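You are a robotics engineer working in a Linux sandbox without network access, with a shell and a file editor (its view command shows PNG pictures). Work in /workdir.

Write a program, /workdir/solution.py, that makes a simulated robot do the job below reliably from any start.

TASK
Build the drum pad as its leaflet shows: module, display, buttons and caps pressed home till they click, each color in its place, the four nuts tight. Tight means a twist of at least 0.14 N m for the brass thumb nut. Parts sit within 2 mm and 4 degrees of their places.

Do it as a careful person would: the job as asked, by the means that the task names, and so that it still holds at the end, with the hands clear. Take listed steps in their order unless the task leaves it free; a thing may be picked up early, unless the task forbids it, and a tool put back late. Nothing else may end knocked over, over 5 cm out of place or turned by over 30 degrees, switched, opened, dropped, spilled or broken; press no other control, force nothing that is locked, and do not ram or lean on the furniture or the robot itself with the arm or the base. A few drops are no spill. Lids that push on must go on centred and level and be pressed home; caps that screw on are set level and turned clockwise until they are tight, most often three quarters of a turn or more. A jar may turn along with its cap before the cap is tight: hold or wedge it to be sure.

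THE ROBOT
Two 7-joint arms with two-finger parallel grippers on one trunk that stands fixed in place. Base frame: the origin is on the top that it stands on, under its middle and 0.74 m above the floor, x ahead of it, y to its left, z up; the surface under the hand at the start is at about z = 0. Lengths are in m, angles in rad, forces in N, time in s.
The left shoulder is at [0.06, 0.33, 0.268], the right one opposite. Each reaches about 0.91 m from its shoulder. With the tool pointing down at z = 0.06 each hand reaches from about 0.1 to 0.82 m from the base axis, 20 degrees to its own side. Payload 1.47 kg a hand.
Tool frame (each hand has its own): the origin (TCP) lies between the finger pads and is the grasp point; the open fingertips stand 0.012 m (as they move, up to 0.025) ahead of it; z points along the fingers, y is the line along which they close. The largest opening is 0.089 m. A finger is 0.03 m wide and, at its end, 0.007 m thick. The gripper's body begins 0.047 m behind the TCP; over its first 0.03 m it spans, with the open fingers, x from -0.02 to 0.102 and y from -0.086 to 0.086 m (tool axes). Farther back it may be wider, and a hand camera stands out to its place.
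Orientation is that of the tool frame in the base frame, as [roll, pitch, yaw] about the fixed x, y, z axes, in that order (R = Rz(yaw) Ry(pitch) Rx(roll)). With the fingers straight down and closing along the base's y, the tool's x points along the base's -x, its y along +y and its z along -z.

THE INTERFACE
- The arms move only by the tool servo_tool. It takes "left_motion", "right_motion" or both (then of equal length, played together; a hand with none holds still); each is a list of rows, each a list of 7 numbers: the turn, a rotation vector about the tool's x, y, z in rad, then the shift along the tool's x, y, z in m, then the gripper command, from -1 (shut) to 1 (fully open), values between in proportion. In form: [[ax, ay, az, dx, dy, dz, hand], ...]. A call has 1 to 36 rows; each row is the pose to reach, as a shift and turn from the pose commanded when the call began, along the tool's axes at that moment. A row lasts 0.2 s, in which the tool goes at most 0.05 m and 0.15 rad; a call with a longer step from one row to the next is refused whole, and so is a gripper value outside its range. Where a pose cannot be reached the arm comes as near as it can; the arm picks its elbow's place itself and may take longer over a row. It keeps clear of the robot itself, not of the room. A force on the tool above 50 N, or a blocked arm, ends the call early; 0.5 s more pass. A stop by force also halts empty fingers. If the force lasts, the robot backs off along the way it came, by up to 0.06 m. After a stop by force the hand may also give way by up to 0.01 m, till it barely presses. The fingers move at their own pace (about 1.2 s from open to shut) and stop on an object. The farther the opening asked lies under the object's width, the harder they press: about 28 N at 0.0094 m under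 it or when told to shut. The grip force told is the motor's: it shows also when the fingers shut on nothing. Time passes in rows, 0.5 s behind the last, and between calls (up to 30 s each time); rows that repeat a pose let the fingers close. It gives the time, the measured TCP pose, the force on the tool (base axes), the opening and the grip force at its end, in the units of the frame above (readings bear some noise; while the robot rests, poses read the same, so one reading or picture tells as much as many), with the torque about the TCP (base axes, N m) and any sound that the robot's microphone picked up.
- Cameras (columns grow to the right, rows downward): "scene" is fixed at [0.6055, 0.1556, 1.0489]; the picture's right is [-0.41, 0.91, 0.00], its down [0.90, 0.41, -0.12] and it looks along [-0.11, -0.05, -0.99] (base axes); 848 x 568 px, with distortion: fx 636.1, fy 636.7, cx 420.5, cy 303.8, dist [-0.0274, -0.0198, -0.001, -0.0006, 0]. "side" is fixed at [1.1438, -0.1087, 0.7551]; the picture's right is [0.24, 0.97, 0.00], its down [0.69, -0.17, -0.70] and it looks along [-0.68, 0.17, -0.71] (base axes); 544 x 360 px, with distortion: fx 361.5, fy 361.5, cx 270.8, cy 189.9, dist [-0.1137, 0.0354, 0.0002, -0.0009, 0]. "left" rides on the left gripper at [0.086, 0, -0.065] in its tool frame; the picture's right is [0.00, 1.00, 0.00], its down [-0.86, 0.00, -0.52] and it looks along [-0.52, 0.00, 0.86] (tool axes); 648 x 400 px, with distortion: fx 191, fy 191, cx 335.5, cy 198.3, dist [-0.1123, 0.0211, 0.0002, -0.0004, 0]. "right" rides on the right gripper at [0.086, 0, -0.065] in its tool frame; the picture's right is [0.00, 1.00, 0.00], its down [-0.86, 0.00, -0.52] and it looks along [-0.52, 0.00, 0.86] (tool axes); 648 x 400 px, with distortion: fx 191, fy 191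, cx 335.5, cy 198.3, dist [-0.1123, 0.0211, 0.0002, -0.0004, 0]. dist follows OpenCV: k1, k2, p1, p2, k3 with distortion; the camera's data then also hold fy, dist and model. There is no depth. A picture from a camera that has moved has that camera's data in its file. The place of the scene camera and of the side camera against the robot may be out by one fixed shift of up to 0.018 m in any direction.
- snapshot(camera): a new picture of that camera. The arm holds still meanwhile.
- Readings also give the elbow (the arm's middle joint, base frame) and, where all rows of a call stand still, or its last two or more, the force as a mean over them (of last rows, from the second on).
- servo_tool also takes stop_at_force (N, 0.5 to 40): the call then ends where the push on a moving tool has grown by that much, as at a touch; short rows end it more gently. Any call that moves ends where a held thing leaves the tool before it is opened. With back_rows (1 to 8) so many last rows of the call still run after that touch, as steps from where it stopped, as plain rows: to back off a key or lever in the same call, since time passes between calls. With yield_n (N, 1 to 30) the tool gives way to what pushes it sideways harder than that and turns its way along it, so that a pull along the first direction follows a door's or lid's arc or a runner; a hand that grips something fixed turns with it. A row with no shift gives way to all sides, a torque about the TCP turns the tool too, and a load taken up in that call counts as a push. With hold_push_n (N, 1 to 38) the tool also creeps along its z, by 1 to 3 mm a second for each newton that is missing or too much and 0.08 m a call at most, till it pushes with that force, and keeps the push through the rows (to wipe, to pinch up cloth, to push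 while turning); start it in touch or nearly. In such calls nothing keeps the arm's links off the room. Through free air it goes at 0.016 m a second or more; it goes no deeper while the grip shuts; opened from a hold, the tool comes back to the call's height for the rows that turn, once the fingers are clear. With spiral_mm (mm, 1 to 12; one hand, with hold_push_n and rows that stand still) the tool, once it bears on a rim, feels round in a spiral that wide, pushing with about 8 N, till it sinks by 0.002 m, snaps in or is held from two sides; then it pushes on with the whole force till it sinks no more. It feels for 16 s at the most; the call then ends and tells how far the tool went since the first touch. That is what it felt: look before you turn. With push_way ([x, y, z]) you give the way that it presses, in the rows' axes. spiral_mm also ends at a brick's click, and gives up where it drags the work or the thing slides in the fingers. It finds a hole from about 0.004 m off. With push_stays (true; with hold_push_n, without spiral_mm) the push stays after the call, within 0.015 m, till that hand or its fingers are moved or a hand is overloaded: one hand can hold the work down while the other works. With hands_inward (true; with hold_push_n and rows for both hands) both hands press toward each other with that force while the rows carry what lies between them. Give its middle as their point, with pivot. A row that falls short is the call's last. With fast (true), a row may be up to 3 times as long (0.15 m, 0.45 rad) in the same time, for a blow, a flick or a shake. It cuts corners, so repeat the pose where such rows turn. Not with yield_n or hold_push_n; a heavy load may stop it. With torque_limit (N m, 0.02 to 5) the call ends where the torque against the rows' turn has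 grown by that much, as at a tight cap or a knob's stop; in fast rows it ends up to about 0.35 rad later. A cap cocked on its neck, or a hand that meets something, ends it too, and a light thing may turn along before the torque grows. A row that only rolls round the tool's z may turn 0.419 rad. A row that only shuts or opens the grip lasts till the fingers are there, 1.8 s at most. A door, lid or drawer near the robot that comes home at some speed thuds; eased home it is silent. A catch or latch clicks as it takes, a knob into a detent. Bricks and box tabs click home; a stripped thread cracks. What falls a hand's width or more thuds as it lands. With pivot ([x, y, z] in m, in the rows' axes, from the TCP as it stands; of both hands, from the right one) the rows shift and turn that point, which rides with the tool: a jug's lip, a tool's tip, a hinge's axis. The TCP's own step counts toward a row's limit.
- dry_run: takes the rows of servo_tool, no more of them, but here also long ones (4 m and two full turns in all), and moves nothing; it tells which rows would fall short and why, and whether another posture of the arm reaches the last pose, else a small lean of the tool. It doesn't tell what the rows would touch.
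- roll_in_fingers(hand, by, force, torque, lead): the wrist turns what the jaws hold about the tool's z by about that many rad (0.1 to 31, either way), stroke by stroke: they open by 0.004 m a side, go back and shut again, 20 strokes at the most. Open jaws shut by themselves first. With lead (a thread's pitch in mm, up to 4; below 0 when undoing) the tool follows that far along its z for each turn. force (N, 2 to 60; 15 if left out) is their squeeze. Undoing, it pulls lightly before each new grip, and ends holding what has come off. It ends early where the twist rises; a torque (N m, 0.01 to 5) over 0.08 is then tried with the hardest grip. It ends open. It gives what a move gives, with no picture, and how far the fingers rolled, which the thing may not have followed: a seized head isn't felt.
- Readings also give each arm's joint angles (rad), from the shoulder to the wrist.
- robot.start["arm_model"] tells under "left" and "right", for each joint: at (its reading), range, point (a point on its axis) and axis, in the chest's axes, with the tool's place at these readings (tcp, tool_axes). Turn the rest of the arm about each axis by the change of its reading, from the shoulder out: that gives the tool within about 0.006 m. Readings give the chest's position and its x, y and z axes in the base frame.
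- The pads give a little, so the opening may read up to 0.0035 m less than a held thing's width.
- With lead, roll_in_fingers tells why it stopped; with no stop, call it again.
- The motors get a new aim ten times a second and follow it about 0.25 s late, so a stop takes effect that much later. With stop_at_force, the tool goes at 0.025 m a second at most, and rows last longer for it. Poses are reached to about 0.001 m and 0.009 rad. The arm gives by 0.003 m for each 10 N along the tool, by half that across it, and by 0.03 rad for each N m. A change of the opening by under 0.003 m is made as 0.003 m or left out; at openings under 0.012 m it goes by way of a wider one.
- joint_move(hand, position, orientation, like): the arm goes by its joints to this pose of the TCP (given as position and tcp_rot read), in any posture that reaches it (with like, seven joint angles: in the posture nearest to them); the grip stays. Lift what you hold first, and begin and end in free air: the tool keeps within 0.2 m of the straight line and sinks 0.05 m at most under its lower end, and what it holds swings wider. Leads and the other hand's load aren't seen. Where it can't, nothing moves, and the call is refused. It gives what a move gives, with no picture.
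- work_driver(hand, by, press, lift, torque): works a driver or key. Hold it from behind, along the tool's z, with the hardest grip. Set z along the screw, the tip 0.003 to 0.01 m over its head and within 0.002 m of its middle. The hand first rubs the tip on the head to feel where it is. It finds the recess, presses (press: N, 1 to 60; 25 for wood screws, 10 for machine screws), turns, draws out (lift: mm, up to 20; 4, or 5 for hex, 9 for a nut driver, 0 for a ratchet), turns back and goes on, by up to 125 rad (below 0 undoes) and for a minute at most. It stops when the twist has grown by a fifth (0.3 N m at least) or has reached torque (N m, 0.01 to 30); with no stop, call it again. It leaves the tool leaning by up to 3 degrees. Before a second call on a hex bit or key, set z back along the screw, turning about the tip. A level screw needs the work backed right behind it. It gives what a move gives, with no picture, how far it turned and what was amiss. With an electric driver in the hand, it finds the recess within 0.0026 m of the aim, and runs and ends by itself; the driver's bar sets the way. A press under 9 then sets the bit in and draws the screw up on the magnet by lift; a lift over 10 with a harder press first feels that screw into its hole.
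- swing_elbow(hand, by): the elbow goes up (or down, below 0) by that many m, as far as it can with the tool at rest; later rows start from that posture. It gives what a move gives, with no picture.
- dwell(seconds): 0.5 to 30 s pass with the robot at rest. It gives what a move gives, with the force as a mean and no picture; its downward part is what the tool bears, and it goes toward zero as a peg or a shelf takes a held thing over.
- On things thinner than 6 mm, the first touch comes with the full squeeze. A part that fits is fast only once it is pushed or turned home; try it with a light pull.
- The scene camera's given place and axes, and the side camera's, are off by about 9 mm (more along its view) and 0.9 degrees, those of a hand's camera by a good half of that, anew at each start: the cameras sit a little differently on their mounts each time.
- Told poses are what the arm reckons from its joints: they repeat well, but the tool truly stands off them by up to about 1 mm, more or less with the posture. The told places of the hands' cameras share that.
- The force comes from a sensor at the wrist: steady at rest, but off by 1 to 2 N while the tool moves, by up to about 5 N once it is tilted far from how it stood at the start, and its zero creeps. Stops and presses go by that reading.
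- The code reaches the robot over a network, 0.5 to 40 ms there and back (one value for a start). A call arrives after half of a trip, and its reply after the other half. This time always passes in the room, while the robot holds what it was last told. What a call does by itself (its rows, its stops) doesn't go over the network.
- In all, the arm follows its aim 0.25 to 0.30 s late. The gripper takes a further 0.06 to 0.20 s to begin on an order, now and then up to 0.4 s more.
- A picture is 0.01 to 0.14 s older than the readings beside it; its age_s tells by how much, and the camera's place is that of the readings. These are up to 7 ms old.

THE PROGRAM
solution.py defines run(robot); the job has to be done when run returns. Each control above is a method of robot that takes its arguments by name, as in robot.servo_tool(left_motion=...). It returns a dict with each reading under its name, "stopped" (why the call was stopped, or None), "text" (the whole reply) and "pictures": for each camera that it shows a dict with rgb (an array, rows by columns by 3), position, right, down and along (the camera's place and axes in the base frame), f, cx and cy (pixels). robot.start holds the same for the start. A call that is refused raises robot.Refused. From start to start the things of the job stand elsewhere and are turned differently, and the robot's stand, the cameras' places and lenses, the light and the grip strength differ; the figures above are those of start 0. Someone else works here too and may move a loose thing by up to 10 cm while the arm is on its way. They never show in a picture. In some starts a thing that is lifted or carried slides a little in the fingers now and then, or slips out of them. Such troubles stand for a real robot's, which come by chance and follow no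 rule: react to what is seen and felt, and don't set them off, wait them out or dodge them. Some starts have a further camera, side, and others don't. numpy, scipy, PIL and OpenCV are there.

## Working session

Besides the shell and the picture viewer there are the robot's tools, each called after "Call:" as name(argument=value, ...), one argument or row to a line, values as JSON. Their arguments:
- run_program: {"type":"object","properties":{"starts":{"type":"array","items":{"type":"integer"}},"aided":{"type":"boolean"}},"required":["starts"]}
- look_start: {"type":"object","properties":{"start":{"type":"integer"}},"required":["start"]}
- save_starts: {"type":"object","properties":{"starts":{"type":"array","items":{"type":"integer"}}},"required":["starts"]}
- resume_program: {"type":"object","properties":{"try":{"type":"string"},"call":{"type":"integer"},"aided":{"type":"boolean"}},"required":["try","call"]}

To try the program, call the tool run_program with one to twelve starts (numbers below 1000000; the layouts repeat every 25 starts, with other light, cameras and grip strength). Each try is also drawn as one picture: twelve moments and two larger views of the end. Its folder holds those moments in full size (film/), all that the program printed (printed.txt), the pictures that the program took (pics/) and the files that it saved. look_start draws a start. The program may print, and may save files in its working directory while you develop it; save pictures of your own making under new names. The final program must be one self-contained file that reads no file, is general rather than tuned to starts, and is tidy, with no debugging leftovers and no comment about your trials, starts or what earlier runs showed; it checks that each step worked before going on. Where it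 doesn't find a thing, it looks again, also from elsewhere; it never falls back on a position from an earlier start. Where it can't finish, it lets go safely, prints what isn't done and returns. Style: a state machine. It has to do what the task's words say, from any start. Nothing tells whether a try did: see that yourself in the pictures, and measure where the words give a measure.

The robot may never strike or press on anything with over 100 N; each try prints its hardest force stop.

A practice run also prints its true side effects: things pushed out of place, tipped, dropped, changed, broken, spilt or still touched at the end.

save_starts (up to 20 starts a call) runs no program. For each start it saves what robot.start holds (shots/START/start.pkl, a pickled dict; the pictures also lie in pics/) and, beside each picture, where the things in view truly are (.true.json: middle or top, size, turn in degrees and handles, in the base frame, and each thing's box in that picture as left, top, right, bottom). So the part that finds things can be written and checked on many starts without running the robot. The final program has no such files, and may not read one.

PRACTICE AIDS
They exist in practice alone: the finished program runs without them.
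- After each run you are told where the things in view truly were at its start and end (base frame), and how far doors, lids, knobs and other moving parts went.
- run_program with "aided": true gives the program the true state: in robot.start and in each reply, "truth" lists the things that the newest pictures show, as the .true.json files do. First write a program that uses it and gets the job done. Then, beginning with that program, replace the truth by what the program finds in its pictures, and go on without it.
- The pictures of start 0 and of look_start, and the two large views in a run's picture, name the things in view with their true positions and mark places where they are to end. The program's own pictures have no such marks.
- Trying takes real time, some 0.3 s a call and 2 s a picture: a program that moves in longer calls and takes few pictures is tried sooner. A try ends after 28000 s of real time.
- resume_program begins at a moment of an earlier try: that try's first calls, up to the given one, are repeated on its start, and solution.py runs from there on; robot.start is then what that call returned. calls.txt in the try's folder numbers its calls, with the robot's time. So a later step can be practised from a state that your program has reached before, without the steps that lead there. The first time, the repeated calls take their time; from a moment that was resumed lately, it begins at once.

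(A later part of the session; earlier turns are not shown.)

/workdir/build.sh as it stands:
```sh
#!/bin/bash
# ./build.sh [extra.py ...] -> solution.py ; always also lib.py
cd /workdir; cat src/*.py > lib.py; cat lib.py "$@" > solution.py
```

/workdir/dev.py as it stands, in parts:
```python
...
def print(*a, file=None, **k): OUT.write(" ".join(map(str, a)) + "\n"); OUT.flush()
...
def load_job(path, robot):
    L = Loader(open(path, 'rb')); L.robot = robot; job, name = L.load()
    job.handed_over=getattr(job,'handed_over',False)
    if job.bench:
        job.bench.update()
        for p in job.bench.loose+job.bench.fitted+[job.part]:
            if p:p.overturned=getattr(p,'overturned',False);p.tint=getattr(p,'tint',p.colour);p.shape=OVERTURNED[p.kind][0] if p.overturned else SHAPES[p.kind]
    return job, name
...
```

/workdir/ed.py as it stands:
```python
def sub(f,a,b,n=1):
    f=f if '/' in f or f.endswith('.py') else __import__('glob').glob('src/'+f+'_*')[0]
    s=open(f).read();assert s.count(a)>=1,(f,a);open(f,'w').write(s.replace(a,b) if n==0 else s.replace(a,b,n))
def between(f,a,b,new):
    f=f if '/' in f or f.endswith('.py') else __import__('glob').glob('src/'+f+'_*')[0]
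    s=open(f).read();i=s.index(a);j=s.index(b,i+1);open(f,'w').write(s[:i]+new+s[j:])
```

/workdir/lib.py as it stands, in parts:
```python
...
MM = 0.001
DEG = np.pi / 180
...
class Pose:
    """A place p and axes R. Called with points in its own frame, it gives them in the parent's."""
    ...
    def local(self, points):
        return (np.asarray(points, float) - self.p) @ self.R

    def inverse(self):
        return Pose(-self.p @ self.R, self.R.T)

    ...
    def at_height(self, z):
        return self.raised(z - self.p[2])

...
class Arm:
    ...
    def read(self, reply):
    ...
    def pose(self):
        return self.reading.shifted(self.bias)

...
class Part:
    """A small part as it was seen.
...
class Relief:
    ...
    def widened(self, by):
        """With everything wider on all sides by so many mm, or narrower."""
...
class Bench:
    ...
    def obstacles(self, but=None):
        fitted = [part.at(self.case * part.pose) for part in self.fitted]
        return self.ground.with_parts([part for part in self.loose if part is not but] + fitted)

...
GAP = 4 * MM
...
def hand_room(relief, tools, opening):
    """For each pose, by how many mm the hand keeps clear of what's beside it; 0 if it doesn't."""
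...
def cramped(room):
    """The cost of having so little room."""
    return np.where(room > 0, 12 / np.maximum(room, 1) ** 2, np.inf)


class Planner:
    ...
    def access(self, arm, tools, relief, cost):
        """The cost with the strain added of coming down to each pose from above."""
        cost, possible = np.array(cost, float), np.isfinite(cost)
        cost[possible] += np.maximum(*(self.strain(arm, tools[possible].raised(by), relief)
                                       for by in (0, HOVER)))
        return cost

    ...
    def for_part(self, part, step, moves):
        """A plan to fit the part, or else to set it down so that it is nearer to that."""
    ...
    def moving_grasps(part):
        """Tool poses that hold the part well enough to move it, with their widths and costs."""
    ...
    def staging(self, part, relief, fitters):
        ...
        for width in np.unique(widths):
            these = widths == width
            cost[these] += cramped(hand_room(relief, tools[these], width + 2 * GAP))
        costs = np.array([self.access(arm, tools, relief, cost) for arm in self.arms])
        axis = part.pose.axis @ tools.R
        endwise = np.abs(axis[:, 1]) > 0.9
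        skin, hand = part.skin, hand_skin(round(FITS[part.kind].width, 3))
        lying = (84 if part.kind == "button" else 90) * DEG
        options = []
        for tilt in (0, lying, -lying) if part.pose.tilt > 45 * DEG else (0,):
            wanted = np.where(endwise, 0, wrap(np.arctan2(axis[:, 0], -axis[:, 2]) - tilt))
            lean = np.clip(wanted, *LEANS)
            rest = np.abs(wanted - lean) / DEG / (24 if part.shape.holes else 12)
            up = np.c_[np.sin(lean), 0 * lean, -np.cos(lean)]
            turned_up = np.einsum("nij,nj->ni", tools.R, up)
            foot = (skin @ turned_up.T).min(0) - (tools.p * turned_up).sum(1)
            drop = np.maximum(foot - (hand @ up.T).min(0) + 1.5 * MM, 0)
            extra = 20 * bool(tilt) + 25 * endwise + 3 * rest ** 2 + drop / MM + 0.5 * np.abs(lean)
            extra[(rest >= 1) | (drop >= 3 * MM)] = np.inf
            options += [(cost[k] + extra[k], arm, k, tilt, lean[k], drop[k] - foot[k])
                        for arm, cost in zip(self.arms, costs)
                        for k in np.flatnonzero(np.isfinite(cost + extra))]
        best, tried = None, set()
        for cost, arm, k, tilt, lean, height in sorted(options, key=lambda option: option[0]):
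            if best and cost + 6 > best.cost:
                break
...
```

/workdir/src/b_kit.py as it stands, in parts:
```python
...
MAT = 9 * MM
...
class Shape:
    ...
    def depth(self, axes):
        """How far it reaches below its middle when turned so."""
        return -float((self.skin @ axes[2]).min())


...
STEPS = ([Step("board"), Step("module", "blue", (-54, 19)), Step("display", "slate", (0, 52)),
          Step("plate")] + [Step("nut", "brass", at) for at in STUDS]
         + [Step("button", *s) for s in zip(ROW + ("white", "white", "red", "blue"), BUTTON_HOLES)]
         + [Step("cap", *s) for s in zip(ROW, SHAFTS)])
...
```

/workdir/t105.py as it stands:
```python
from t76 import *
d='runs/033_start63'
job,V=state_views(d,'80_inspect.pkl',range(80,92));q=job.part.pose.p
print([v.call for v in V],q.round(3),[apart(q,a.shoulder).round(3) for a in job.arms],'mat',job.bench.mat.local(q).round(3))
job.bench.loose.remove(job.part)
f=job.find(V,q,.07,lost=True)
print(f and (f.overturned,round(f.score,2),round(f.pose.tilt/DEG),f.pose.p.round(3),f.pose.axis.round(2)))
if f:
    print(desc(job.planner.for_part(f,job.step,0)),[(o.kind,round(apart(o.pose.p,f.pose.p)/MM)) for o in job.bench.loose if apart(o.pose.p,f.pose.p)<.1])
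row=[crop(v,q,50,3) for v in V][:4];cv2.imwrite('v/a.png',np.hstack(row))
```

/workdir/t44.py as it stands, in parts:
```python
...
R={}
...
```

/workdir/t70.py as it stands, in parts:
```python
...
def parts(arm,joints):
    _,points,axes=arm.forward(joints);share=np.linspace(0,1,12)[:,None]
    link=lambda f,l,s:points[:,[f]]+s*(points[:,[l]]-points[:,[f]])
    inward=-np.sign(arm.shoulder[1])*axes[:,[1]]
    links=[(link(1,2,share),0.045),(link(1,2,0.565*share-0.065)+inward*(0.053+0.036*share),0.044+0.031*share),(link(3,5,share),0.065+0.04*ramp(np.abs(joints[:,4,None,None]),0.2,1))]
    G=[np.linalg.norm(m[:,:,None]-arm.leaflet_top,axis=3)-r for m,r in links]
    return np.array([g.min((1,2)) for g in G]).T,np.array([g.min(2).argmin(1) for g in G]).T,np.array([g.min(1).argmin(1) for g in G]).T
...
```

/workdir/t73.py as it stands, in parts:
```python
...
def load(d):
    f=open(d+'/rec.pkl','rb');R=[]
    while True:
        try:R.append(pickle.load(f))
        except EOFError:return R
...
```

View /workdir/v/a.png

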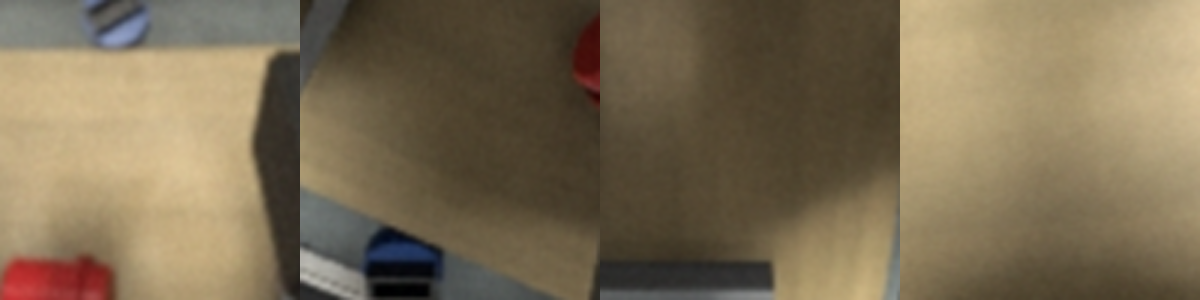

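```bash
cd /workdir && cat > p1.py <<'E'
from ed import *
sub('g','''        options = []
        for tilt in (0, lying, -lying) if part.pose.tilt > 45 * DEG else (0,):
''','''        options, turned = [], np.digitize(part.pose.tilt, [45 * DEG, 135 * DEG])
        for tilt, detour in [(0, 0), (lying, 20), (-lying, 20), (np.pi, 60)][:(1, 3, 4)[turned]]:
''')
sub('g','''extra = 20 * bool(tilt) + 25''','''extra = detour + 25''')
E
python3 p1.py; ./build.sh dev.py e4.py; OMP_NUM_THREADS=1 python3 t105.py; cat >> t105.py <<'E'
P=job.planner;rel=job.bench.obstacles(f);tools,widths,cost=P.moving_grasps(f)
room=hand_room(rel,tools,widths[0]+2*GAP);print(len(tools),(room>0).sum(),[np.isfinite(P.access(a,tools,rel,cramped(room))).sum() for a in job.arms],job.bench.mat.local(f.pose.p).round(3),job.bench.leaflet.local(f.pose.p).round(3))
E
OMP_NUM_THREADS=1 python3 t105.py | tail -1
```

```text
[80, 83, 85, 87, 89, 91] [ 0.41  -0.029  0.019] [np.float64(0.462), np.float64(0.501)] mat [0.18  0.075 0.019]
(True, 0.46, 180, array([ 0.349, -0.045,  0.01 ]), array([-0., -0., -1.]))
NONE [('display', 0)]
4200 1 [np.int64(0), np.int64(0)] [0.164 0.136 0.01 ] [ 0.075 -0.014  0.01 ]
```

```bash
cd /workdir && cat > t106.py <<'E'
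exec(open('t90.py').read().split("\nif __name__")[0])
import time
rng=np.random.default_rng(1);R={};t0=time.time()
for s in sys.argv[1:]:
    d='runs/033_start'+s;r0=pickle.load(open(d+'/rec.pkl','rb'))
    class Rb: start=r0[2]
    st=sorted((f for f in os.listdir(d+'/st') if 'inspect' in f),key=lambda f:int(f.split('_')[0]))[0]
    job,_=load_job(d+'/st/'+st,Rb);B=job.bench;B.loose=B.loose[:6]
    for kind,tilt in (('nut',180),('cap',180),('button',180)):
        step=next(s for s in STEPS if s.kind==kind);rel=B.obstacles();n=0
        while n<4:
            p=B.mat((rng.uniform(-.4,.4),rng.uniform(-.22,.13),0));g=rel(p)
            if g>MAT+MM or abs(rel.widened(15)(p)-g)>MM or rel.widened(35)(p)<MAT+MM:continue
            n+=1;A=Rotation.from_euler('ZXZ',[rng.uniform(0,7),tilt*DEG,0]).as_matrix();part=Part(kind,step.colour,Pose(p,A));part.pose=part.pose.at_height(g+part.shape.depth(A))
            B.loose.append(part);plan=job.planner.for_part(part,step,0);B.loose.remove(part)
            R.setdefault((kind,tilt),[]).append(int((plan.put*plan.pick.inverse()*part.pose).tilt/DEG) if plan else None)
for k in R:print(k,R[k])
print(time.time()-t0)
E
(OMP_NUM_THREADS=1 timeout 500 python3 t106.py 50 52 54 > o1.txt 2>&1 & OMP_NUM_THREADS=1 timeout 500 python3 t106.py 56 57 63 > o2.txt 2>&1; wait); cat o1.txt o2.txt
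```

```text
('nut', 180) [101, 101, 109, 101, 101, 101, 109, 101, 109, 109, 109, 109]
('cap', 180) [109, 94, 94, 101, 101, 94, 101, 101, 101, 94, 101, 101]
('button', 180) [None, 94, 94, 94, 94, 94, 94, 94, 94, 94, 94, 94]
53.77167367935181
('nut', 180) [109, 101, 109, 101, 109, 101, 109, 101, 109, 101, 101, 101]
('cap', 180) [179, 101, 94, 94, 101, 109, 101, 101, 101, 101, 109, 101]
('button', 180) [94, 94, 94, 94, 94, 94, 94, 94, 94, 94, 94, 94]
48.555084466934204
```

```bash
cd /workdir && cat > p1.py <<'E'
from ed import *
sub('g','''        options, turned = [], np.digitize(part.pose.tilt, [45 * DEG, 135 * DEG])
        for tilt, detour in [(0, 0), (lying, 20), (-lying, 20), (np.pi, 60)][:(1, 3, 4)[turned]]:
''','''        options = []
        for tilt, detour in ((0, 0), (lying, 20), (-lying, 20), (np.pi, 60)):
            if abs(tilt) > part.pose.tilt + 45 * DEG:
                continue
''')
E
python3 p1.py; awk 'length>100' src/*.py; cat e1.py; ./build.sh dev.py e1.py; OMP_NUM_THREADS=1 timeout 300 python3 t106.py 56; rm -rf src_c13a; cp -r src src_c13a
cat sm; df -h /workdir | tail -1
```

```text
STOP=lambda job,name: job.robot.clock>2600
('nut', 180) [109, 101, 109, 101]
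('cap', 180) [179, 101, 94, 94]
('button', 180) [94, 94, 94, 94]
15.07435417175293
#!/usr/bin/env python3
# sm RUN : one summary per start
import sys,glob,re
for d in sorted(glob.glob('runs/%03d_start*'%int(sys.argv[1])),key=lambda d:int(d.split('start')[1])):
    if len(sys.argv)>2 and d.split('start')[1] not in sys.argv[2:]:continue
    L=open(d+'/out.txt').read().splitlines();n=0;ev=[];step='';presses=0;name=''
    for l in L:
        m=re.match(r'\s+#(\d+) ',l)
        if m:n=int(m[1])
        if l.startswith('STATE'):
            w=l.split();name=w[3];step=' '.join(w[5:-2]).replace(' at ','').replace(', ',',')
            if name=='search':ev.append('#%d search %s'%(n,step))
        if l.startswith('SETBACK'):ev.append('#%d %s %s: %s'%(n,name,step,re.sub(r'SETBACK the \w+( \w+ at \(.*?\))? ','',l)))
        if m and re.search('arm le|lean|would meet|blocked|left the|thud|crack|out of reac',l) and not (ev and ev[-1].startswith('  ') and n-int(ev[-1].split()[0][1:])<6):ev.append('  #%d %s'%(n,l[l.rfind('{'):][:130]))
        if l.startswith('  held'):presses=0
        if l.startswith('  pressed'):presses+=1
        if l.startswith('  height') and presses>1:ev.append('#%d hops %d %s'%(n,presses,step))
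        if 'REFUSED' in l or 'Error' in l:ev.append(l[:200])
    print('==',d,L[-2][:70],'|',L[-1]);print('\n'.join(ev[:40]))
/dev/vda        252G   14G   68G  18% /
```

Call:
run_program(
  starts=[219,220,222,223,224,225,226,228,242,250],
  aided=true,
)

```text
start 219: the program ran to its end; ended at 1585 s after 1077 calls; force stops 0; side effects: none; picture: runs/034_start219/film.png
truly, at the start (base frame, m): encoder board middle [0.448, 0.275, 0.045], turned 90.0 degrees; face plate middle [0.465, -0.31, 0.025], turned 90.0 degrees; controller module middle [0.635, -0.015, 0.016], turned -98.0 degrees; round display middle [0.6, 0.103, 0.019], turned -54.0 degrees; brass thumb nut middle [0.607, 0.17, 0.016], turned -132.0 degrees; brass thumb nut middle [0.594, -0.004, 0.016], turned 59.0 degrees; brass thumb nut middle [0.497, 0.14, 0.016], turned 87.0 degrees; brass thumb nut middle [0.645, 0.062, 0.016], turned 90.0 degrees; arcade button middle [0.58, 0.245, 0.028], turned 90.0 degrees; arcade button middle [0.645, 0.305, 0.028], turned 90.0 degrees; arcade button middle [0.58, 0.365, 0.028], turned 90.0 degrees; arcade button middle [0.699, 0.173, 0.013], turned -1.0 degrees; arcade button middle [0.645, 0.365, 0.028], turned 90.0 degrees; arcade button middle [0.565, 0.3, 0.022], turned 62.0 degrees; arcade button middle [0.551, 0.178, 0.023], turned -43.0 degrees; arcade button middle [0.644, 0.232, 0.023], turned 145.0 degrees
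truly, at the end (base frame, m): encoder board middle [0.485, -0.009, 0.045], turned 89.0 degrees; face plate middle [0.485, -0.008, 0.051], turned 89.0 degrees; controller module middle [0.465, -0.062, 0.033], turned 89.0 degrees; round display middle [0.433, -0.008, 0.041], turned 89.0 degrees; brass thumb nut middle [0.412, -0.107, 0.059], turned 158.0 degrees; brass thumb nut middle [0.414, 0.093, 0.059], turned -120.0 degrees; brass thumb nut middle [0.558, 0.091, 0.059], turned 18.0 degrees; brass thumb nut middle [0.556, -0.109, 0.059], turned 39.0 degrees; arcade button middle [0.492, -0.08, 0.045], turned 44.0 degrees; arcade button middle [0.492, -0.032, 0.045], turned 45.0 degrees; arcade button middle [0.493, 0.016, 0.045], turned 58.0 degrees; arcade button middle [0.493, 0.064, 0.045], turned -44.0 degrees; arcade button middle [0.534, -0.032, 0.045], turned 60.0 degrees; arcade button middle [0.534, -0.08, 0.045], turned 14.0 degrees; arcade button middle [0.535, 0.016, 0.045], turned 128.0 degrees; arcade button middle [0.535, 0.064, 0.045], turned -1.0 degrees

start 220: the program ran to its end; ended at 2021 s after 1393 calls; force stops 0; side effects: none; picture: runs/034_start220/film.png
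truly, at the start (base frame, m): encoder board middle [0.448, 0.325, 0.045], turned 90.0 degrees; face plate middle [0.465, -0.26, 0.025], turned 90.0 degrees; controller module middle [0.663, -0.113, 0.016], turned -180.0 degrees; round display middle [0.618, 0.159, 0.019], turned -7.0 degrees; brass thumb nut middle [0.595, -0.139, 0.016], turned -35.0 degrees; brass thumb nut middle [0.598, 0.005, 0.016], turned 71.0 degrees; brass thumb nut middle [0.526, -0.103, 0.016], turned 55.0 degrees; brass thumb nut middle [0.595, 0.101, 0.016], turned -58.0 degrees; arcade button middle [0.597, 0.306, 0.022], turned -159.0 degrees; arcade button middle [0.645, 0.355, 0.028], turned 90.0 degrees; arcade button middle [0.568, 0.375, 0.022], turned -120.0 degrees; arcade button middle [0.66, -0.003, 0.023], turned -95.0 degrees; arcade button middle [0.645, 0.415, 0.028], turned 90.0 degrees; arcade button middle [0.687, 0.278, 0.018], turned -2.0 degrees; arcade button middle [0.535, 0.198, 0.022], turned -123.0 degrees; arcade button middle [0.476, 0.203, 0.023], turned 26.0 degrees
truly, at the end (base frame, m): encoder board middle [0.484, 0.035, 0.045], turned 89.0 degrees; face plate middle [0.484, 0.035, 0.051], turned 89.0 degrees; controller module middle [0.464, -0.018, 0.033], turned 89.0 degrees; round display middle [0.432, 0.036, 0.041], turned 88.0 degrees; brass thumb nut middle [0.558, 0.135, 0.059], turned -48.0 degrees; brass thumb nut middle [0.411, -0.063, 0.059], turned -2.0 degrees; brass thumb nut middle [0.555, -0.065, 0.059], turned 77.0 degrees; brass thumb nut middle [0.414, 0.137, 0.059], turned -40.0 degrees; arcade button middle [0.535, 0.058, 0.045], turned 30.0 degrees; arcade button middle [0.492, 0.011, 0.045], turned 59.0 degrees; arcade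 button middle [0.493, 0.059, 0.045], turned 14.0 degrees; arcade button middle [0.493, 0.107, 0.045], turned 40.0 degrees; arcade button middle [0.533, -0.038, 0.045], turned 44.0 degrees; arcade button middle [0.534, 0.01, 0.045], turned 38.0 degrees; arcade button middle [0.491, -0.037, 0.045], turned 14.0 degrees; arcade button middle [0.535, 0.106, 0.045], turned 38.0 degrees

start 222: the program ran to its end; ended at 1612 s after 1127 calls; force stops 0; side effects: none; picture: runs/034_start222/film.png
truly, at the start (base frame, m): encoder board middle [0.448, 0.175, 0.045], turned 90.0 degrees; face plate middle [0.465, -0.41, 0.025], turned 90.0 degrees; controller module middle [0.611, -0.273, 0.016], turned 103.0 degrees; round display middle [0.674, 0.013, 0.019], turned -153.0 degrees; brass thumb nut middle [0.646, -0.409, 0.016], turned 78.0 degrees; brass thumb nut middle [0.686, -0.233, 0.009], turned 99.0 degrees; brass thumb nut middle [0.525, -0.252, 0.016], turned -111.0 degrees; brass thumb nut middle [0.654, -0.301, 0.016], turned 72.0 degrees; arcade button middle [0.592, 0.069, 0.023], turned -179.0 degrees; arcade button middle [0.645, 0.205, 0.028], turned 90.0 degrees; arcade button middle [0.565, 0.268, 0.023], turned -78.0 degrees; arcade button middle [0.48, 0.041, 0.023], turned 64.0 degrees; arcade button middle [0.671, 0.247, 0.023], turned -91.0 degrees; arcade button middle [0.58, 0.205, 0.028], turned 90.0 degrees; arcade button middle [0.535, 0.032, 0.023], turned 72.0 degrees; arcade button middle [0.645, 0.145, 0.028], turned 90.0 degrees
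truly, at the end (base frame, m): encoder board middle [0.486, -0.114, 0.045], turned 90.0 degrees; face plate middle [0.487, -0.114, 0.051], turned 90.0 degrees; controller module middle [0.467, -0.168, 0.033], turned 90.0 degrees; round display middle [0.434, -0.114, 0.041], turned 90.0 degrees; brass thumb nut middle [0.559, -0.014, 0.059], turned 81.0 degrees; brass thumb nut middle [0.414, -0.213, 0.059], turned 115.0 degrees; brass thumb nut middle [0.415, -0.013, 0.059], turned -176.0 degrees; brass thumb nut middle [0.558, -0.214, 0.059], turned 58.0 degrees; arcade button middle [0.495, -0.186, 0.045], turned 14.0 degrees; arcade button middle [0.495, -0.138, 0.045], turned 45.0 degrees; arcade button middle [0.495, -0.09, 0.045], turned -3.0 degrees; arcade button middle [0.537, -0.042, 0.045], turned 53.0 degrees; arcade button middle [0.537, -0.138, 0.045], turned -127.0 degrees; arcade button middle [0.537, -0.186, 0.045], turned 60.0 degrees; arcade button middle [0.537, -0.09, 0.045], turned 26.0 degrees; arcade button middle [0.495, -0.042, 0.045], turned 60.0 degrees

start 223: the program ran to its end; ended at 1887 s after 1267 calls; force stops 0; side effects: none; picture: runs/034_start223/film.png
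truly, at the start (base frame, m): encoder board middle [0.448, 0.175, 0.045], turned 90.0 degrees; face plate middle [0.465, -0.41, 0.025], turned 90.0 degrees; controller module middle [0.669, -0.273, 0.016], turned -75.0 degrees; round display middle [0.665, 0.032, 0.019], turned -111.0 degrees; brass thumb nut middle [0.562, -0.27, 0.016], turned -128.0 degrees; brass thumb nut middle [0.589, -0.401, 0.016], turned -17.0 degrees; brass thumb nut middle [0.541, 0.14, 0.016], turned 173.0 degrees; brass thumb nut middle [0.646, 0.158, 0.016], turned -3.0 degrees; arcade button middle [0.562, 0.204, 0.022], turned -166.0 degrees; arcade button middle [0.597, 0.009, 0.022], turned -128.0 degrees; arcade button middle [0.56, 0.258, 0.022], turned 66.0 degrees; arcade button middle [0.546, 0.033, 0.023], turned 162.0 degrees; arcade button middle [0.664, 0.273, 0.022], turned 3.0 degrees; arcade button middle [0.614, 0.102, 0.023], turned 168.0 degrees; arcade button middle [0.548, 0.095, 0.023], turned 129.0 degrees; arcade button middle [0.672, 0.091, 0.021], turned -70.0 degrees
truly, at the end (base frame, m): encoder board middle [0.487, -0.108, 0.045], turned 90.0 degrees; face plate middle [0.487, -0.108, 0.051], turned 90.0 degrees; controller module middle [0.468, -0.163, 0.033], turned 90.0 degrees; round display middle [0.435, -0.109, 0.041], turned 90.0 degrees; brass thumb nut middle [0.559, -0.008, 0.059], turned 161.0 degrees; brass thumb nut middle [0.415, -0.008, 0.059], turned 17.0 degrees; brass thumb nut middle [0.414, -0.208, 0.059], turned 42.0 degrees; brass thumb nut middle [0.558, -0.208, 0.06], turned -67.0 degrees; arcade button middle [0.537, -0.084, 0.045], turned 37.0 degrees; arcade button middle [0.495, -0.132, 0.045], turned 68.0 degrees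; arcade button middle [0.495, -0.084, 0.045], turned 19.0 degrees; arcade button middle [0.495, -0.036, 0.045], turned -97.0 degrees; arcade button middle [0.537, -0.132, 0.045], turned 34.0 degrees; arcade button middle [0.537, -0.18, 0.045], turned 80.0 degrees; arcade button middle [0.495, -0.18, 0.045], turned -2.0 degrees; arcade button middle [0.537, -0.036, 0.045], turned 58.0 degrees

start 224: the program ran to its end; ended at 1372 s after 965 calls; force stops 0; side effects: none; picture: runs/034_start224/film.png
truly, at the start (base frame, m): encoder board middle [0.448, 0.275, 0.045], turned 90.0 degrees; face plate middle [0.465, -0.31, 0.025], turned 90.0 degrees; controller module middle [0.603, -0.157, 0.016], turned 179.0 degrees; round display middle [0.671, 0.101, 0.019], turned -12.0 degrees; brass thumb nut middle [0.591, -0.217, 0.016], turned -97.0 degrees; brass thumb nut middle [0.641, -0.108, 0.016], turned 90.0 degrees; brass thumb nut middle [0.625, -0.071, 0.016], turned -106.0 degrees; brass thumb nut middle [0.69, -0.082, 0.009], turned 83.0 degrees; arcade button middle [0.605, 0.042, 0.022], turned -57.0 degrees; arcade button middle [0.652, 0.176, 0.022], turned -141.0 degrees; arcade button middle [0.58, 0.365, 0.028], turned 90.0 degrees; arcade button middle [0.573, 0.238, 0.023], turned -19.0 degrees; arcade button middle [0.645, 0.365, 0.028], turned 90.0 degrees; arcade button middle [0.693, 0.314, 0.016], turned -37.0 degrees; arcade button middle [0.507, 0.132, 0.023], turned -83.0 degrees; arcade button middle [0.63, 0.289, 0.023], turned -143.0 degrees
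truly, at the end (base frame, m): encoder board middle [0.486, -0.012, 0.045], turned 88.0 degrees; face plate middle [0.486, -0.012, 0.051], turned 89.0 degrees; controller module middle [0.465, -0.066, 0.032], turned 88.0 degrees; round display middle [0.434, -0.011, 0.041], turned 88.0 degrees; brass thumb nut middle [0.56, 0.086, 0.059], turned -94.0 degrees; brass thumb nut middle [0.416, 0.089, 0.059], turned 95.0 degrees; brass thumb nut middle [0.555, -0.114, 0.059], turned -124.0 degrees; brass thumb nut middle [0.411, -0.111, 0.059], turned -144.0 degrees; arcade button middle [0.492, -0.084, 0.045], turned 54.0 degrees; arcade button middle [0.493, -0.036, 0.045], turned 62.0 degrees; arcade button middle [0.494, 0.012, 0.045], turned 59.0 degrees; arcade button middle [0.538, 0.059, 0.045], turned -117.0 degrees; arcade button middle [0.535, -0.037, 0.045], turned 58.0 degrees; arcade button middle [0.534, -0.085, 0.045], turned -126.0 degrees; arcade button middle [0.536, 0.011, 0.045], turned -68.0 degrees; arcade button middle [0.496, 0.06, 0.045], turned -144.0 degrees

start 225: the program ran to its end; ended at 1779 s after 1181 calls; force stops 0; side effects: none; picture: runs/034_start225/film.png
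truly, at the start (base frame, m): encoder board middle [0.193, 0.158, 0.045], turned 135.0 degrees; face plate middle [0.619, -0.244, 0.025], turned 135.0 degrees; controller module middle [0.569, 0.014, 0.016], turned -129.0 degrees; round display middle [0.578, -0.081, 0.019], turned -94.0 degrees; brass thumb nut middle [0.575, 0.09, 0.016], turned 166.0 degrees; brass thumb nut middle [0.673, -0.135, 0.016], turned 174.0 degrees; brass thumb nut middle [0.722, -0.038, 0.009], turned 141.0 degrees; brass thumb nut middle [0.351, 0.115, 0.016], turned 29.0 degrees; arcade button middle [0.294, 0.271, 0.023], turned 53.0 degrees; arcade button middle [0.34, 0.346, 0.018], turned 27.0 degrees; arcade button middle [0.223, 0.315, 0.028], turned 135.0 degrees; arcade button middle [0.376, 0.277, 0.023], turned 177.0 degrees; arcade button middle [0.269, 0.361, 0.028], turned 135.0 degrees; arcade button middle [0.415, 0.186, 0.023], turned -24.0 degrees; arcade button middle [0.336, 0.17, 0.023], turned -62.0 degrees; arcade button middle [0.478, 0.154, 0.023], turned -94.0 degrees
truly, at the end (base frame, m): encoder board middle [0.421, -0.014, 0.045], turned 135.0 degrees; face plate middle [0.421, -0.014, 0.051], turned 134.0 degrees; controller module middle [0.445, -0.066, 0.033], turned 134.0 degrees; round display middle [0.384, -0.05, 0.041], turned 133.0 degrees; brass thumb nut middle [0.403, 0.108, 0.059], turned 125.0 degrees; brass thumb nut middle [0.3, 0.007, 0.059], turned -160.0 degrees; brass thumb nut middle [0.44, -0.136, 0.059], turned 155.0 degrees; brass thumb nut middle [0.543, -0.035, 0.059], turned -122.0 degrees; arcade button middle [0.477, -0.06, 0.045], turned 72.0 degrees; arcade button middle [0.443, -0.025, 0.045], turned 70.0 degrees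; arcade button middle [0.41, 0.009, 0.045], turned 89.0 degrees; arcade button middle [0.376, 0.043, 0.045], turned 30.0 degrees; arcade button middle [0.507, -0.03, 0.045], turned 76.0 degrees; arcade button middle [0.473, 0.004, 0.045], turned -108.0 degrees; arcade button middle [0.44, 0.038, 0.045], turned -135.0 degrees; arcade button middle [0.406, 0.073, 0.045], turned 14.0 degrees

start 226: the program ran to its end; ended at 1401 s after 950 calls; force stops 0; side effects: none; picture: runs/034_start226/film.png
truly, at the start (base frame, m): encoder board middle [0.448, 0.275, 0.045], turned 90.0 degrees; face plate middle [0.465, -0.31, 0.025], turned 90.0 degrees; controller module middle [0.592, -0.224, 0.016], turned 166.0 degrees; round display middle [0.653, 0.244, 0.019], turned 85.0 degrees; brass thumb nut middle [0.564, -0.149, 0.016], turned -66.0 degrees; brass thumb nut middle [0.597, -0.03, 0.016], turned -107.0 degrees; brass thumb nut middle [0.616, 0.046, 0.016], turned -165.0 degrees; brass thumb nut middle [0.607, -0.087, 0.016], turned -76.0 degrees; arcade button middle [0.685, 0.043, 0.018], turned 24.0 degrees; arcade button middle [0.645, 0.305, 0.028], turned 90.0 degrees; arcade button middle [0.58, 0.365, 0.028], turned 90.0 degrees; arcade button middle [0.573, 0.23, 0.022], turned -174.0 degrees; arcade button middle [0.635, 0.359, 0.023], turned 132.0 degrees; arcade button middle [0.58, 0.305, 0.028], turned 90.0 degrees; arcade button middle [0.69, -0.014, 0.017], turned 18.0 degrees; arcade button middle [0.502, 0.157, 0.023], turned 88.0 degrees
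truly, at the end (base frame, m): encoder board middle [0.488, -0.01, 0.045], turned 88.0 degrees; face plate middle [0.489, -0.01, 0.051], turned 89.0 degrees; controller module middle [0.468, -0.064, 0.032], turned 88.0 degrees; round display middle [0.436, -0.009, 0.041], turned 89.0 degrees; brass thumb nut middle [0.558, -0.112, 0.059], turned -64.0 degrees; brass thumb nut middle [0.414, -0.109, 0.059], turned 173.0 degrees; brass thumb nut middle [0.418, 0.091, 0.059], turned -157.0 degrees; brass thumb nut middle [0.562, 0.088, 0.059], turned -63.0 degrees; arcade button middle [0.495, -0.082, 0.045], turned 28.0 degrees; arcade button middle [0.496, -0.034, 0.045], turned 44.0 degrees; arcade button middle [0.497, 0.014, 0.045], turned 58.0 degrees; arcade button middle [0.54, 0.061, 0.045], turned 19.0 degrees; arcade button middle [0.538, -0.035, 0.045], turned 53.0 degrees; arcade button middle [0.537, -0.083, 0.045], turned 43.0 degrees; arcade button middle [0.539, 0.013, 0.045], turned -88.0 degrees; arcade button middle [0.498, 0.062, 0.045], turned -35.0 degrees

start 228: the program ran to its end; ended at 1417 s after 922 calls; force stops 0; side effects: none; picture: runs/034_start228/film.png
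truly, at the start (base frame, m): encoder board middle [0.448, 0.225, 0.045], turned 90.0 degrees; face plate middle [0.465, -0.36, 0.025], turned 90.0 degrees; controller module middle [0.672, -0.261, 0.016], turned -107.0 degrees; round display middle [0.589, -0.249, 0.019], turned -13.0 degrees; brass thumb nut middle [0.594, -0.025, 0.016], turned -1.0 degrees; brass thumb nut middle [0.649, 0.128, 0.016], turned 170.0 degrees; brass thumb nut middle [0.59, -0.327, 0.016], turned -117.0 degrees; brass thumb nut middle [0.671, 0.037, 0.016], turned -74.0 degrees; arcade button middle [0.589, 0.159, 0.022], turned -115.0 degrees; arcade button middle [0.649, 0.27, 0.022], turned 67.0 degrees; arcade button middle [0.58, 0.315, 0.028], turned 90.0 degrees; arcade button middle [0.558, 0.108, 0.023], turned -16.0 degrees; arcade button middle [0.645, 0.315, 0.028], turned 90.0 degrees; arcade button middle [0.58, 0.255, 0.028], turned 90.0 degrees; arcade button middle [0.489, 0.083, 0.023], turned 109.0 degrees; arcade button middle [0.599, 0.043, 0.023], turned 160.0 degrees
truly, at the end (base frame, m): encoder board middle [0.487, -0.059, 0.045], turned 90.0 degrees; face plate middle [0.488, -0.059, 0.051], turned 91.0 degrees; controller module middle [0.469, -0.113, 0.032], turned 90.0 degrees; round display middle [0.435, -0.059, 0.041], turned 90.0 degrees; brass thumb nut middle [0.414, 0.04, 0.059], turned -14.0 degrees; brass thumb nut middle [0.558, 0.042, 0.059], turned 129.0 degrees; brass thumb nut middle [0.561, -0.158, 0.059], turned -123.0 degrees; brass thumb nut middle [0.417, -0.16, 0.059], turned -139.0 degrees; arcade button middle [0.496, -0.131, 0.045], turned 42.0 degrees; arcade button middle [0.496, -0.083, 0.045], turned 59.0 degrees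; arcade button middle [0.495, -0.035, 0.045], turned 46.0 degrees; arcade button middle [0.495, 0.013, 0.045], turned 25.0 degrees; arcade button middle [0.538, -0.082, 0.045], turned 45.0 degrees; arcade button middle [0.538, -0.13, 0.045], turned 61.0 degrees; arcade button middle [0.537, -0.034, 0.045], turned 23.0 degrees; arcade button middle [0.537, 0.014, 0.045], turned 7.0 degrees

start 242: the program ran to its end; ended at 2096 s after 1507 calls; force stops 0; side effects: none; picture: runs/034_start242/film.png
truly, at the start (base frame, m): encoder board middle [0.448, 0.175, 0.045], turned 90.0 degrees; face plate middle [0.465, -0.41, 0.025], turned 90.0 degrees; controller module middle [0.658, -0.211, 0.016], turned 175.0 degrees; round display middle [0.584, 0.037, 0.019], turned -145.0 degrees; brass thumb nut middle [0.537, 0.038, 0.016], turned -26.0 degrees; brass thumb nut middle [0.705, -0.383, 0.007], turned 20.0 degrees; brass thumb nut middle [0.631, -0.301, 0.016], turned -39.0 degrees; brass thumb nut middle [0.567, 0.084, 0.016], turned 155.0 degrees; arcade button middle [0.557, 0.148, 0.023], turned -17.0 degrees; arcade button middle [0.643, 0.015, 0.022], turned 59.0 degrees; arcade button middle [0.565, 0.264, 0.023], turned -34.0 degrees; arcade button middle [0.698, -0.157, 0.013], turned -29.0 degrees; arcade button middle [0.651, 0.221, 0.023], turned -97.0 degrees; arcade button middle [0.626, -0.042, 0.023], turned 43.0 degrees; arcade button middle [0.469, 0.048, 0.023], turned -85.0 degrees; arcade button middle [0.669, 0.08, 0.021], turned -96.0 degrees
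truly, at the end (base frame, m): encoder board middle [0.487, -0.109, 0.045], turned 89.0 degrees; face plate middle [0.487, -0.109, 0.051], turned 89.0 degrees; controller module middle [0.467, -0.162, 0.032], turned 88.0 degrees; round display middle [0.435, -0.108, 0.041], turned 89.0 degrees; brass thumb nut middle [0.417, -0.008, 0.059], turned -117.0 degrees; brass thumb nut middle [0.414, -0.208, 0.059], turned -135.0 degrees; brass thumb nut middle [0.561, -0.01, 0.059], turned -32.0 degrees; brass thumb nut middle [0.557, -0.21, 0.059], turned 106.0 degrees; arcade button middle [0.494, -0.181, 0.045], turned 44.0 degrees; arcade button middle [0.495, -0.133, 0.045], turned 57.0 degrees; arcade button middle [0.496, -0.085, 0.045], turned -118.0 degrees; arcade button middle [0.539, -0.038, 0.045], turned -110.0 degrees; arcade button middle [0.537, -0.134, 0.045], turned 48.0 degrees; arcade button middle [0.536, -0.182, 0.045], turned 38.0 degrees; arcade button middle [0.538, -0.086, 0.045], turned 164.0 degrees; arcade button middle [0.497, -0.037, 0.045], turned 57.0 degrees

start 250: the program ran to its end; ended at 587 s after 436 calls; force stops 0; side effects: none; picture: runs/034_start250/film.png
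truly, at the start (base frame, m): encoder board middle [0.193, 0.158, 0.045], turned 135.0 degrees; face plate middle [0.619, -0.244, 0.025], turned 135.0 degrees; controller module middle [0.569, 0.014, 0.016], turned -129.0 degrees; round display middle [0.578, -0.081, 0.019], turned -94.0 degrees; brass thumb nut middle [0.575, 0.089, 0.016], turned 166.0 degrees; brass thumb nut middle [0.673, -0.136, 0.016], turned 174.0 degrees; brass thumb nut middle [0.722, -0.038, 0.009], turned 141.0 degrees; brass thumb nut middle [0.351, 0.115, 0.016], turned 29.0 degrees; arcade button middle [0.294, 0.271, 0.023], turned 53.0 degrees; arcade button middle [0.34, 0.346, 0.018], turned 27.0 degrees; arcade button middle [0.223, 0.315, 0.028], turned 135.0 degrees; arcade button middle [0.376, 0.277, 0.023], turned 177.0 degrees; arcade button middle [0.269, 0.361, 0.028], turned 135.0 degrees; arcade button middle [0.415, 0.185, 0.023], turned -24.0 degrees; arcade button middle [0.336, 0.17, 0.023], turned -62.0 degrees; arcade button middle [0.478, 0.154, 0.023], turned -94.0 degrees
truly, at the end (base frame, m): encoder board middle [0.421, -0.018, 0.045], turned 135.0 degrees; face plate middle [0.462, 0.021, 0.064], turned -45.0 degrees; controller module middle [0.446, -0.069, 0.033], turned 136.0 degrees; round display middle [0.384, -0.055, 0.041], turned 136.0 degrees; brass thumb nut middle [0.575, 0.089, 0.016], turned 166.0 degrees; brass thumb nut middle [0.673, -0.136, 0.016], turned 174.0 degrees; brass thumb nut middle [0.722, -0.038, 0.009], turned 141.0 degrees; brass thumb nut middle [0.585, -0.11, 0.016], turned -135.0 degrees; arcade button middle [0.292, 0.273, 0.022], turned 113.0 degrees; arcade button middle [0.34, 0.345, 0.017], turned 16.0 degrees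; arcade button middle [0.223, 0.315, 0.028], turned 135.0 degrees; arcade button middle [0.376, 0.274, 0.023], turned -118.0 degrees; arcade button middle [0.269, 0.361, 0.028], turned 135.0 degrees; arcade button middle [0.414, 0.182, 0.023], turned -89.0 degrees; arcade button middle [0.334, 0.169, 0.023], turned -127.0 degrees; arcade button middle [0.475, 0.154, 0.023], turned -159.0 degrees
```

```bash
cd /workdir; ./sm 34 | cut -c1-200
```

```text
== runs/034_start219 Not done: the yellow cap at (-38, 52), the green cap at (38, 52), the  | END 1585.3 real 3306 rss 369 3
#122 fit_panel plate: it doesn't show as it should in the fingers
  #157 {'stopped': 'stopped in row 6: the held thing left the tool; the commanded pose is now the measured '}
#157 fit_part brass nut(-100,-72): it left the fingers
#160 search brass nut(-100,-72)
#608 search white button(-24,-50)
#773 fit_part red cap(-72,52): it has given way in the fingers
#802 fit_part red cap(-72,52): it has given way in the fingers
#857 fit_part yellow cap(-38,52): it has given way in the fingers
#888 fit_part yellow cap(-38,52): it has given way in the fingers
#913 fit_part yellow cap(-38,52): it has given way in the fingers
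#941 fit_part yellow cap(-38,52): it has given way in the fingers
#966 fit_part yellow cap(-38,52): it has given way in the fingers
#991 fit_part yellow cap(-38,52): it has given way in the fingers
#1017 fit_part yellow cap(-38,52): it has given way in the fingers
#1043 fit_part yellow cap(-38,52): it has given way in the fingers
#1069 fit_part yellow cap(-38,52): it has given way in the fingers
== runs/034_start220 Not done: the green cap at (38, 52), the blue cap at (72, 52). | END 2020.8 real 4170 rss 366 2
#121 hops 2 slate display(0,52)
#192 hops 4 brass nut(-100,-72)
#764 fit_part red cap(-72,52): it has given way in the fingers
#792 fit_part red cap(-72,52): it has given way in the fingers
#807 fit_part red cap(-72,52): it left the fingers
  #810 {'heard': 'thud'}
#810 search red cap(-72,52)
#935 fit_part yellow cap(-38,52): it has given way in the fingers
#966 fit_part yellow cap(-38,52): it has given way in the fingers
#991 fit_part yellow cap(-38,52): it has given way in the fingers
#1018 fit_part yellow cap(-38,52): it has given way in the fingers
#1044 fit_part yellow cap(-38,52): it has given way in the fingers
#1069 fit_part yellow cap(-38,52): it has given way in the fingers
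#1098 fit_part yellow cap(-38,52): it has given way in the fingers
#1123 fit_part yellow cap(-38,52): it has given way in the fingers
#1170 fit_part green cap(38,52): it has given way in the fingers
#1206 fit_part green cap(38,52): it has given way in the fingers
#1236 fit_part green cap(38,52): it has given way in the fingers
#1263 fit_part green cap(38,52): it has given way in the fingers
#1289 fit_part green cap(38,52): it has given way in the fingers
#1315 fit_part green cap(38,52): it has given way in the fingers
#1343 fit_part green cap(38,52): it has given way in the fingers
#1375 fit_part green cap(38,52): it has given way in the fingers
  #1390 {'stopped': 'stopped in row 4: the held thing left the tool; the commanded pose is now the measured o'}
#1390 fit_part green cap(38,52): it left the fingers
== runs/034_start222 All done. | END 1611.7 real 3486 rss 377 0
#773 fit_part green cap(38,52): it has given way in the fingers
#805 fit_part green cap(38,52): it has given way in the fingers
#837 fit_part green cap(38,52): it has given way in the fingers
#898 fit_part blue cap(72,52): it has given way in the fingers
#927 fit_part blue cap(72,52): it has given way in the fingers
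#957 fit_part blue cap(72,52): it has given way in the fingers
#984 fit_part blue cap(72,52): it has given way in the fingers
#1013 fit_part blue cap(72,52): it has given way in the fingers
#1042 fit_part blue cap(72,52): it has given way in the fingers
#1069 fit_part blue cap(72,52): it has given way in the fingers
#1098 fit_part blue cap(72,52): it has given way in the fingers
== runs/034_start223 Not done: the red cap at (-72, 52), the yellow cap at (-38, 52), the g | END 1887.2 real 3808 rss 365 4
#17 survey board: the right camera's pictures don't agree
#83 fit_part blue module(-54,19): it doesn't sit in the fingers as it should
  #174 {'stopped': 'stopped in row 6: the held thing left the tool; the commanded pose is now the measured '}
#174 fit_part brass nut(-100,-72): it left the fingers
#177 search brass nut(-100,-72)
#298 take_part brass nut(100,72): the fingers didn't close on it as they should
#421 hops 4 brass nut(100,-72)
  #476 {'stopped': 'stopped in row 4: the held thing left the tool; the commanded pose is now the measured o'}
#476 set_down brass nut(-100,72): it left the fingers
#479 search brass nut(-100,72)
  #676 {'stopped': 'stopped in row 7: the held thing left the tool; the commanded pose is now the measured '}
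#676 fit_part yellow button(-24,-8): it left the fingers
#679 search yellow button(-24,-8)
#1018 hops 2 blue button(72,-50)
#1043 fit_part red cap(-72,52): it has given way in the fingers
#1074 fit_part red cap(-72,52): it has given way in the fingers
#1100 fit_part red cap(-72,52): it has given way in the fingers
#1126 fit_part red cap(-72,52): it has given way in the fingers
#1155 fit_part red cap(-72,52): it has given way in the fingers
#1182 fit_part red cap(-72,52): it has given way in the fingers
#1209 fit_part red cap(-72,52): it has given way in the fingers
#1234 fit_part red cap(-72,52): it has given way in the fingers
#1259 fit_part red cap(-72,52): it has given way in the fingers
== runs/034_start224 All done. | END 1371.8 real 2915 rss 376 0
#323 hops 4 brass nut(100,-72)
#880 fit_part blue cap(72,52): it has given way in the fingers
#908 fit_part blue cap(72,52): it has given way in the fingers
#936 fit_part blue cap(72,52): it has given way in the fingers
== runs/034_start225 Not done: the green cap at (38, 52), the blue cap at (72, 52). | END 1779.4 real 3558 rss 377 2
#72 hops 2 board
#134 hops 2 slate display(0,52)
#961 fit_part green cap(38,52): it has given way in the fingers
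#991 fit_part green cap(38,52): it has given way in the fingers
#1016 fit_part green cap(38,52): it has given way in the fingers
#1042 fit_part green cap(38,52): it has given way in the fingers
#1067 fit_part green cap(38,52): it has given way in the fingers
#1093 fit_part green cap(38,52): it has given way in the fingers
#1118 fit_part green cap(38,52): it has given way in the fingers
#1143 fit_part green cap(38,52): it has given way in the fingers
#1171 fit_part green cap(38,52): it has given way in the fingers
== runs/034_start226 All done. | END 1400.9 real 2982 rss 366 0
#317 hops 3 brass nut(100,-72)
#363 search brass nut(-100,72)
#832 fit_part yellow cap(-38,52): it has given way in the fingers
#857 fit_part yellow cap(-38,52): it has given way in the fingers
== runs/034_start228 All done. | END 1416.9 real 3003 rss 378 0
#205 take_part brass nut(100,72): the fingers didn't close on it as they should
#355 search brass nut(-100,72)
#384 search brass nut(-100,72): it is nowhere to be seen
#387 search brass nut(-100,72)
#413 search brass nut(-100,72): it is nowhere to be seen
#418 search brass nut(-100,72)
== runs/034_start242 All done. | END 2096.4 real 4046 rss 372 0
#222 take_part brass nut(100,72): the fingers didn't close on it as they should
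#393 hops 7 brass nut(100,-72)
#452 hops 6 brass nut(100,-72)
#928 hops 4 white button(-24,-50)
#1073 hops 4 blue button(72,-50)
#1292 fit_part yellow cap(-38,52): it has given way in the fingers
#1322 fit_part yellow cap(-38,52): it has given way in the fingers
#1352 fit_part yellow cap(-38,52): it has given way in the fingers
#1440 fit_part blue cap(72,52): it has given way in the fingers
#1470 fit_part blue cap(72,52): it has given way in the fingers
== runs/034_start250 Not done: the brass nut at (-100, -72), the brass nut at (100, 72), th | END 587.0 real 1184 rss 373 16
#22 survey board: the right camera's pictures don't agree
#40 survey board: the right camera's pictures don't agree
#235 hops 7 plate
#237 fit_panel plate: it doesn't show as it should in the fingers
#283 hops 3 plate
#298 fit_part brass nut(-100,-72): the case doesn't show where it was
#314 fit_part brass nut(-100,-72): the case doesn't show where it was
#330 fit_part brass nut(-100,-72): the case doesn't show where it was
#346 fit_part brass nut(-100,-72): the case doesn't show where it was
#362 fit_part brass nut(-100,-72): the case doesn't show where it was
#378 fit_part brass nut(-100,-72): the case doesn't show where it was
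#394 fit_part brass nut(-100,-72): the case doesn't show where it was
#410 fit_part brass nut(-100,-72): the case doesn't show where it was
#426 fit_part brass nut(-100,-72): the case doesn't show where it was
```

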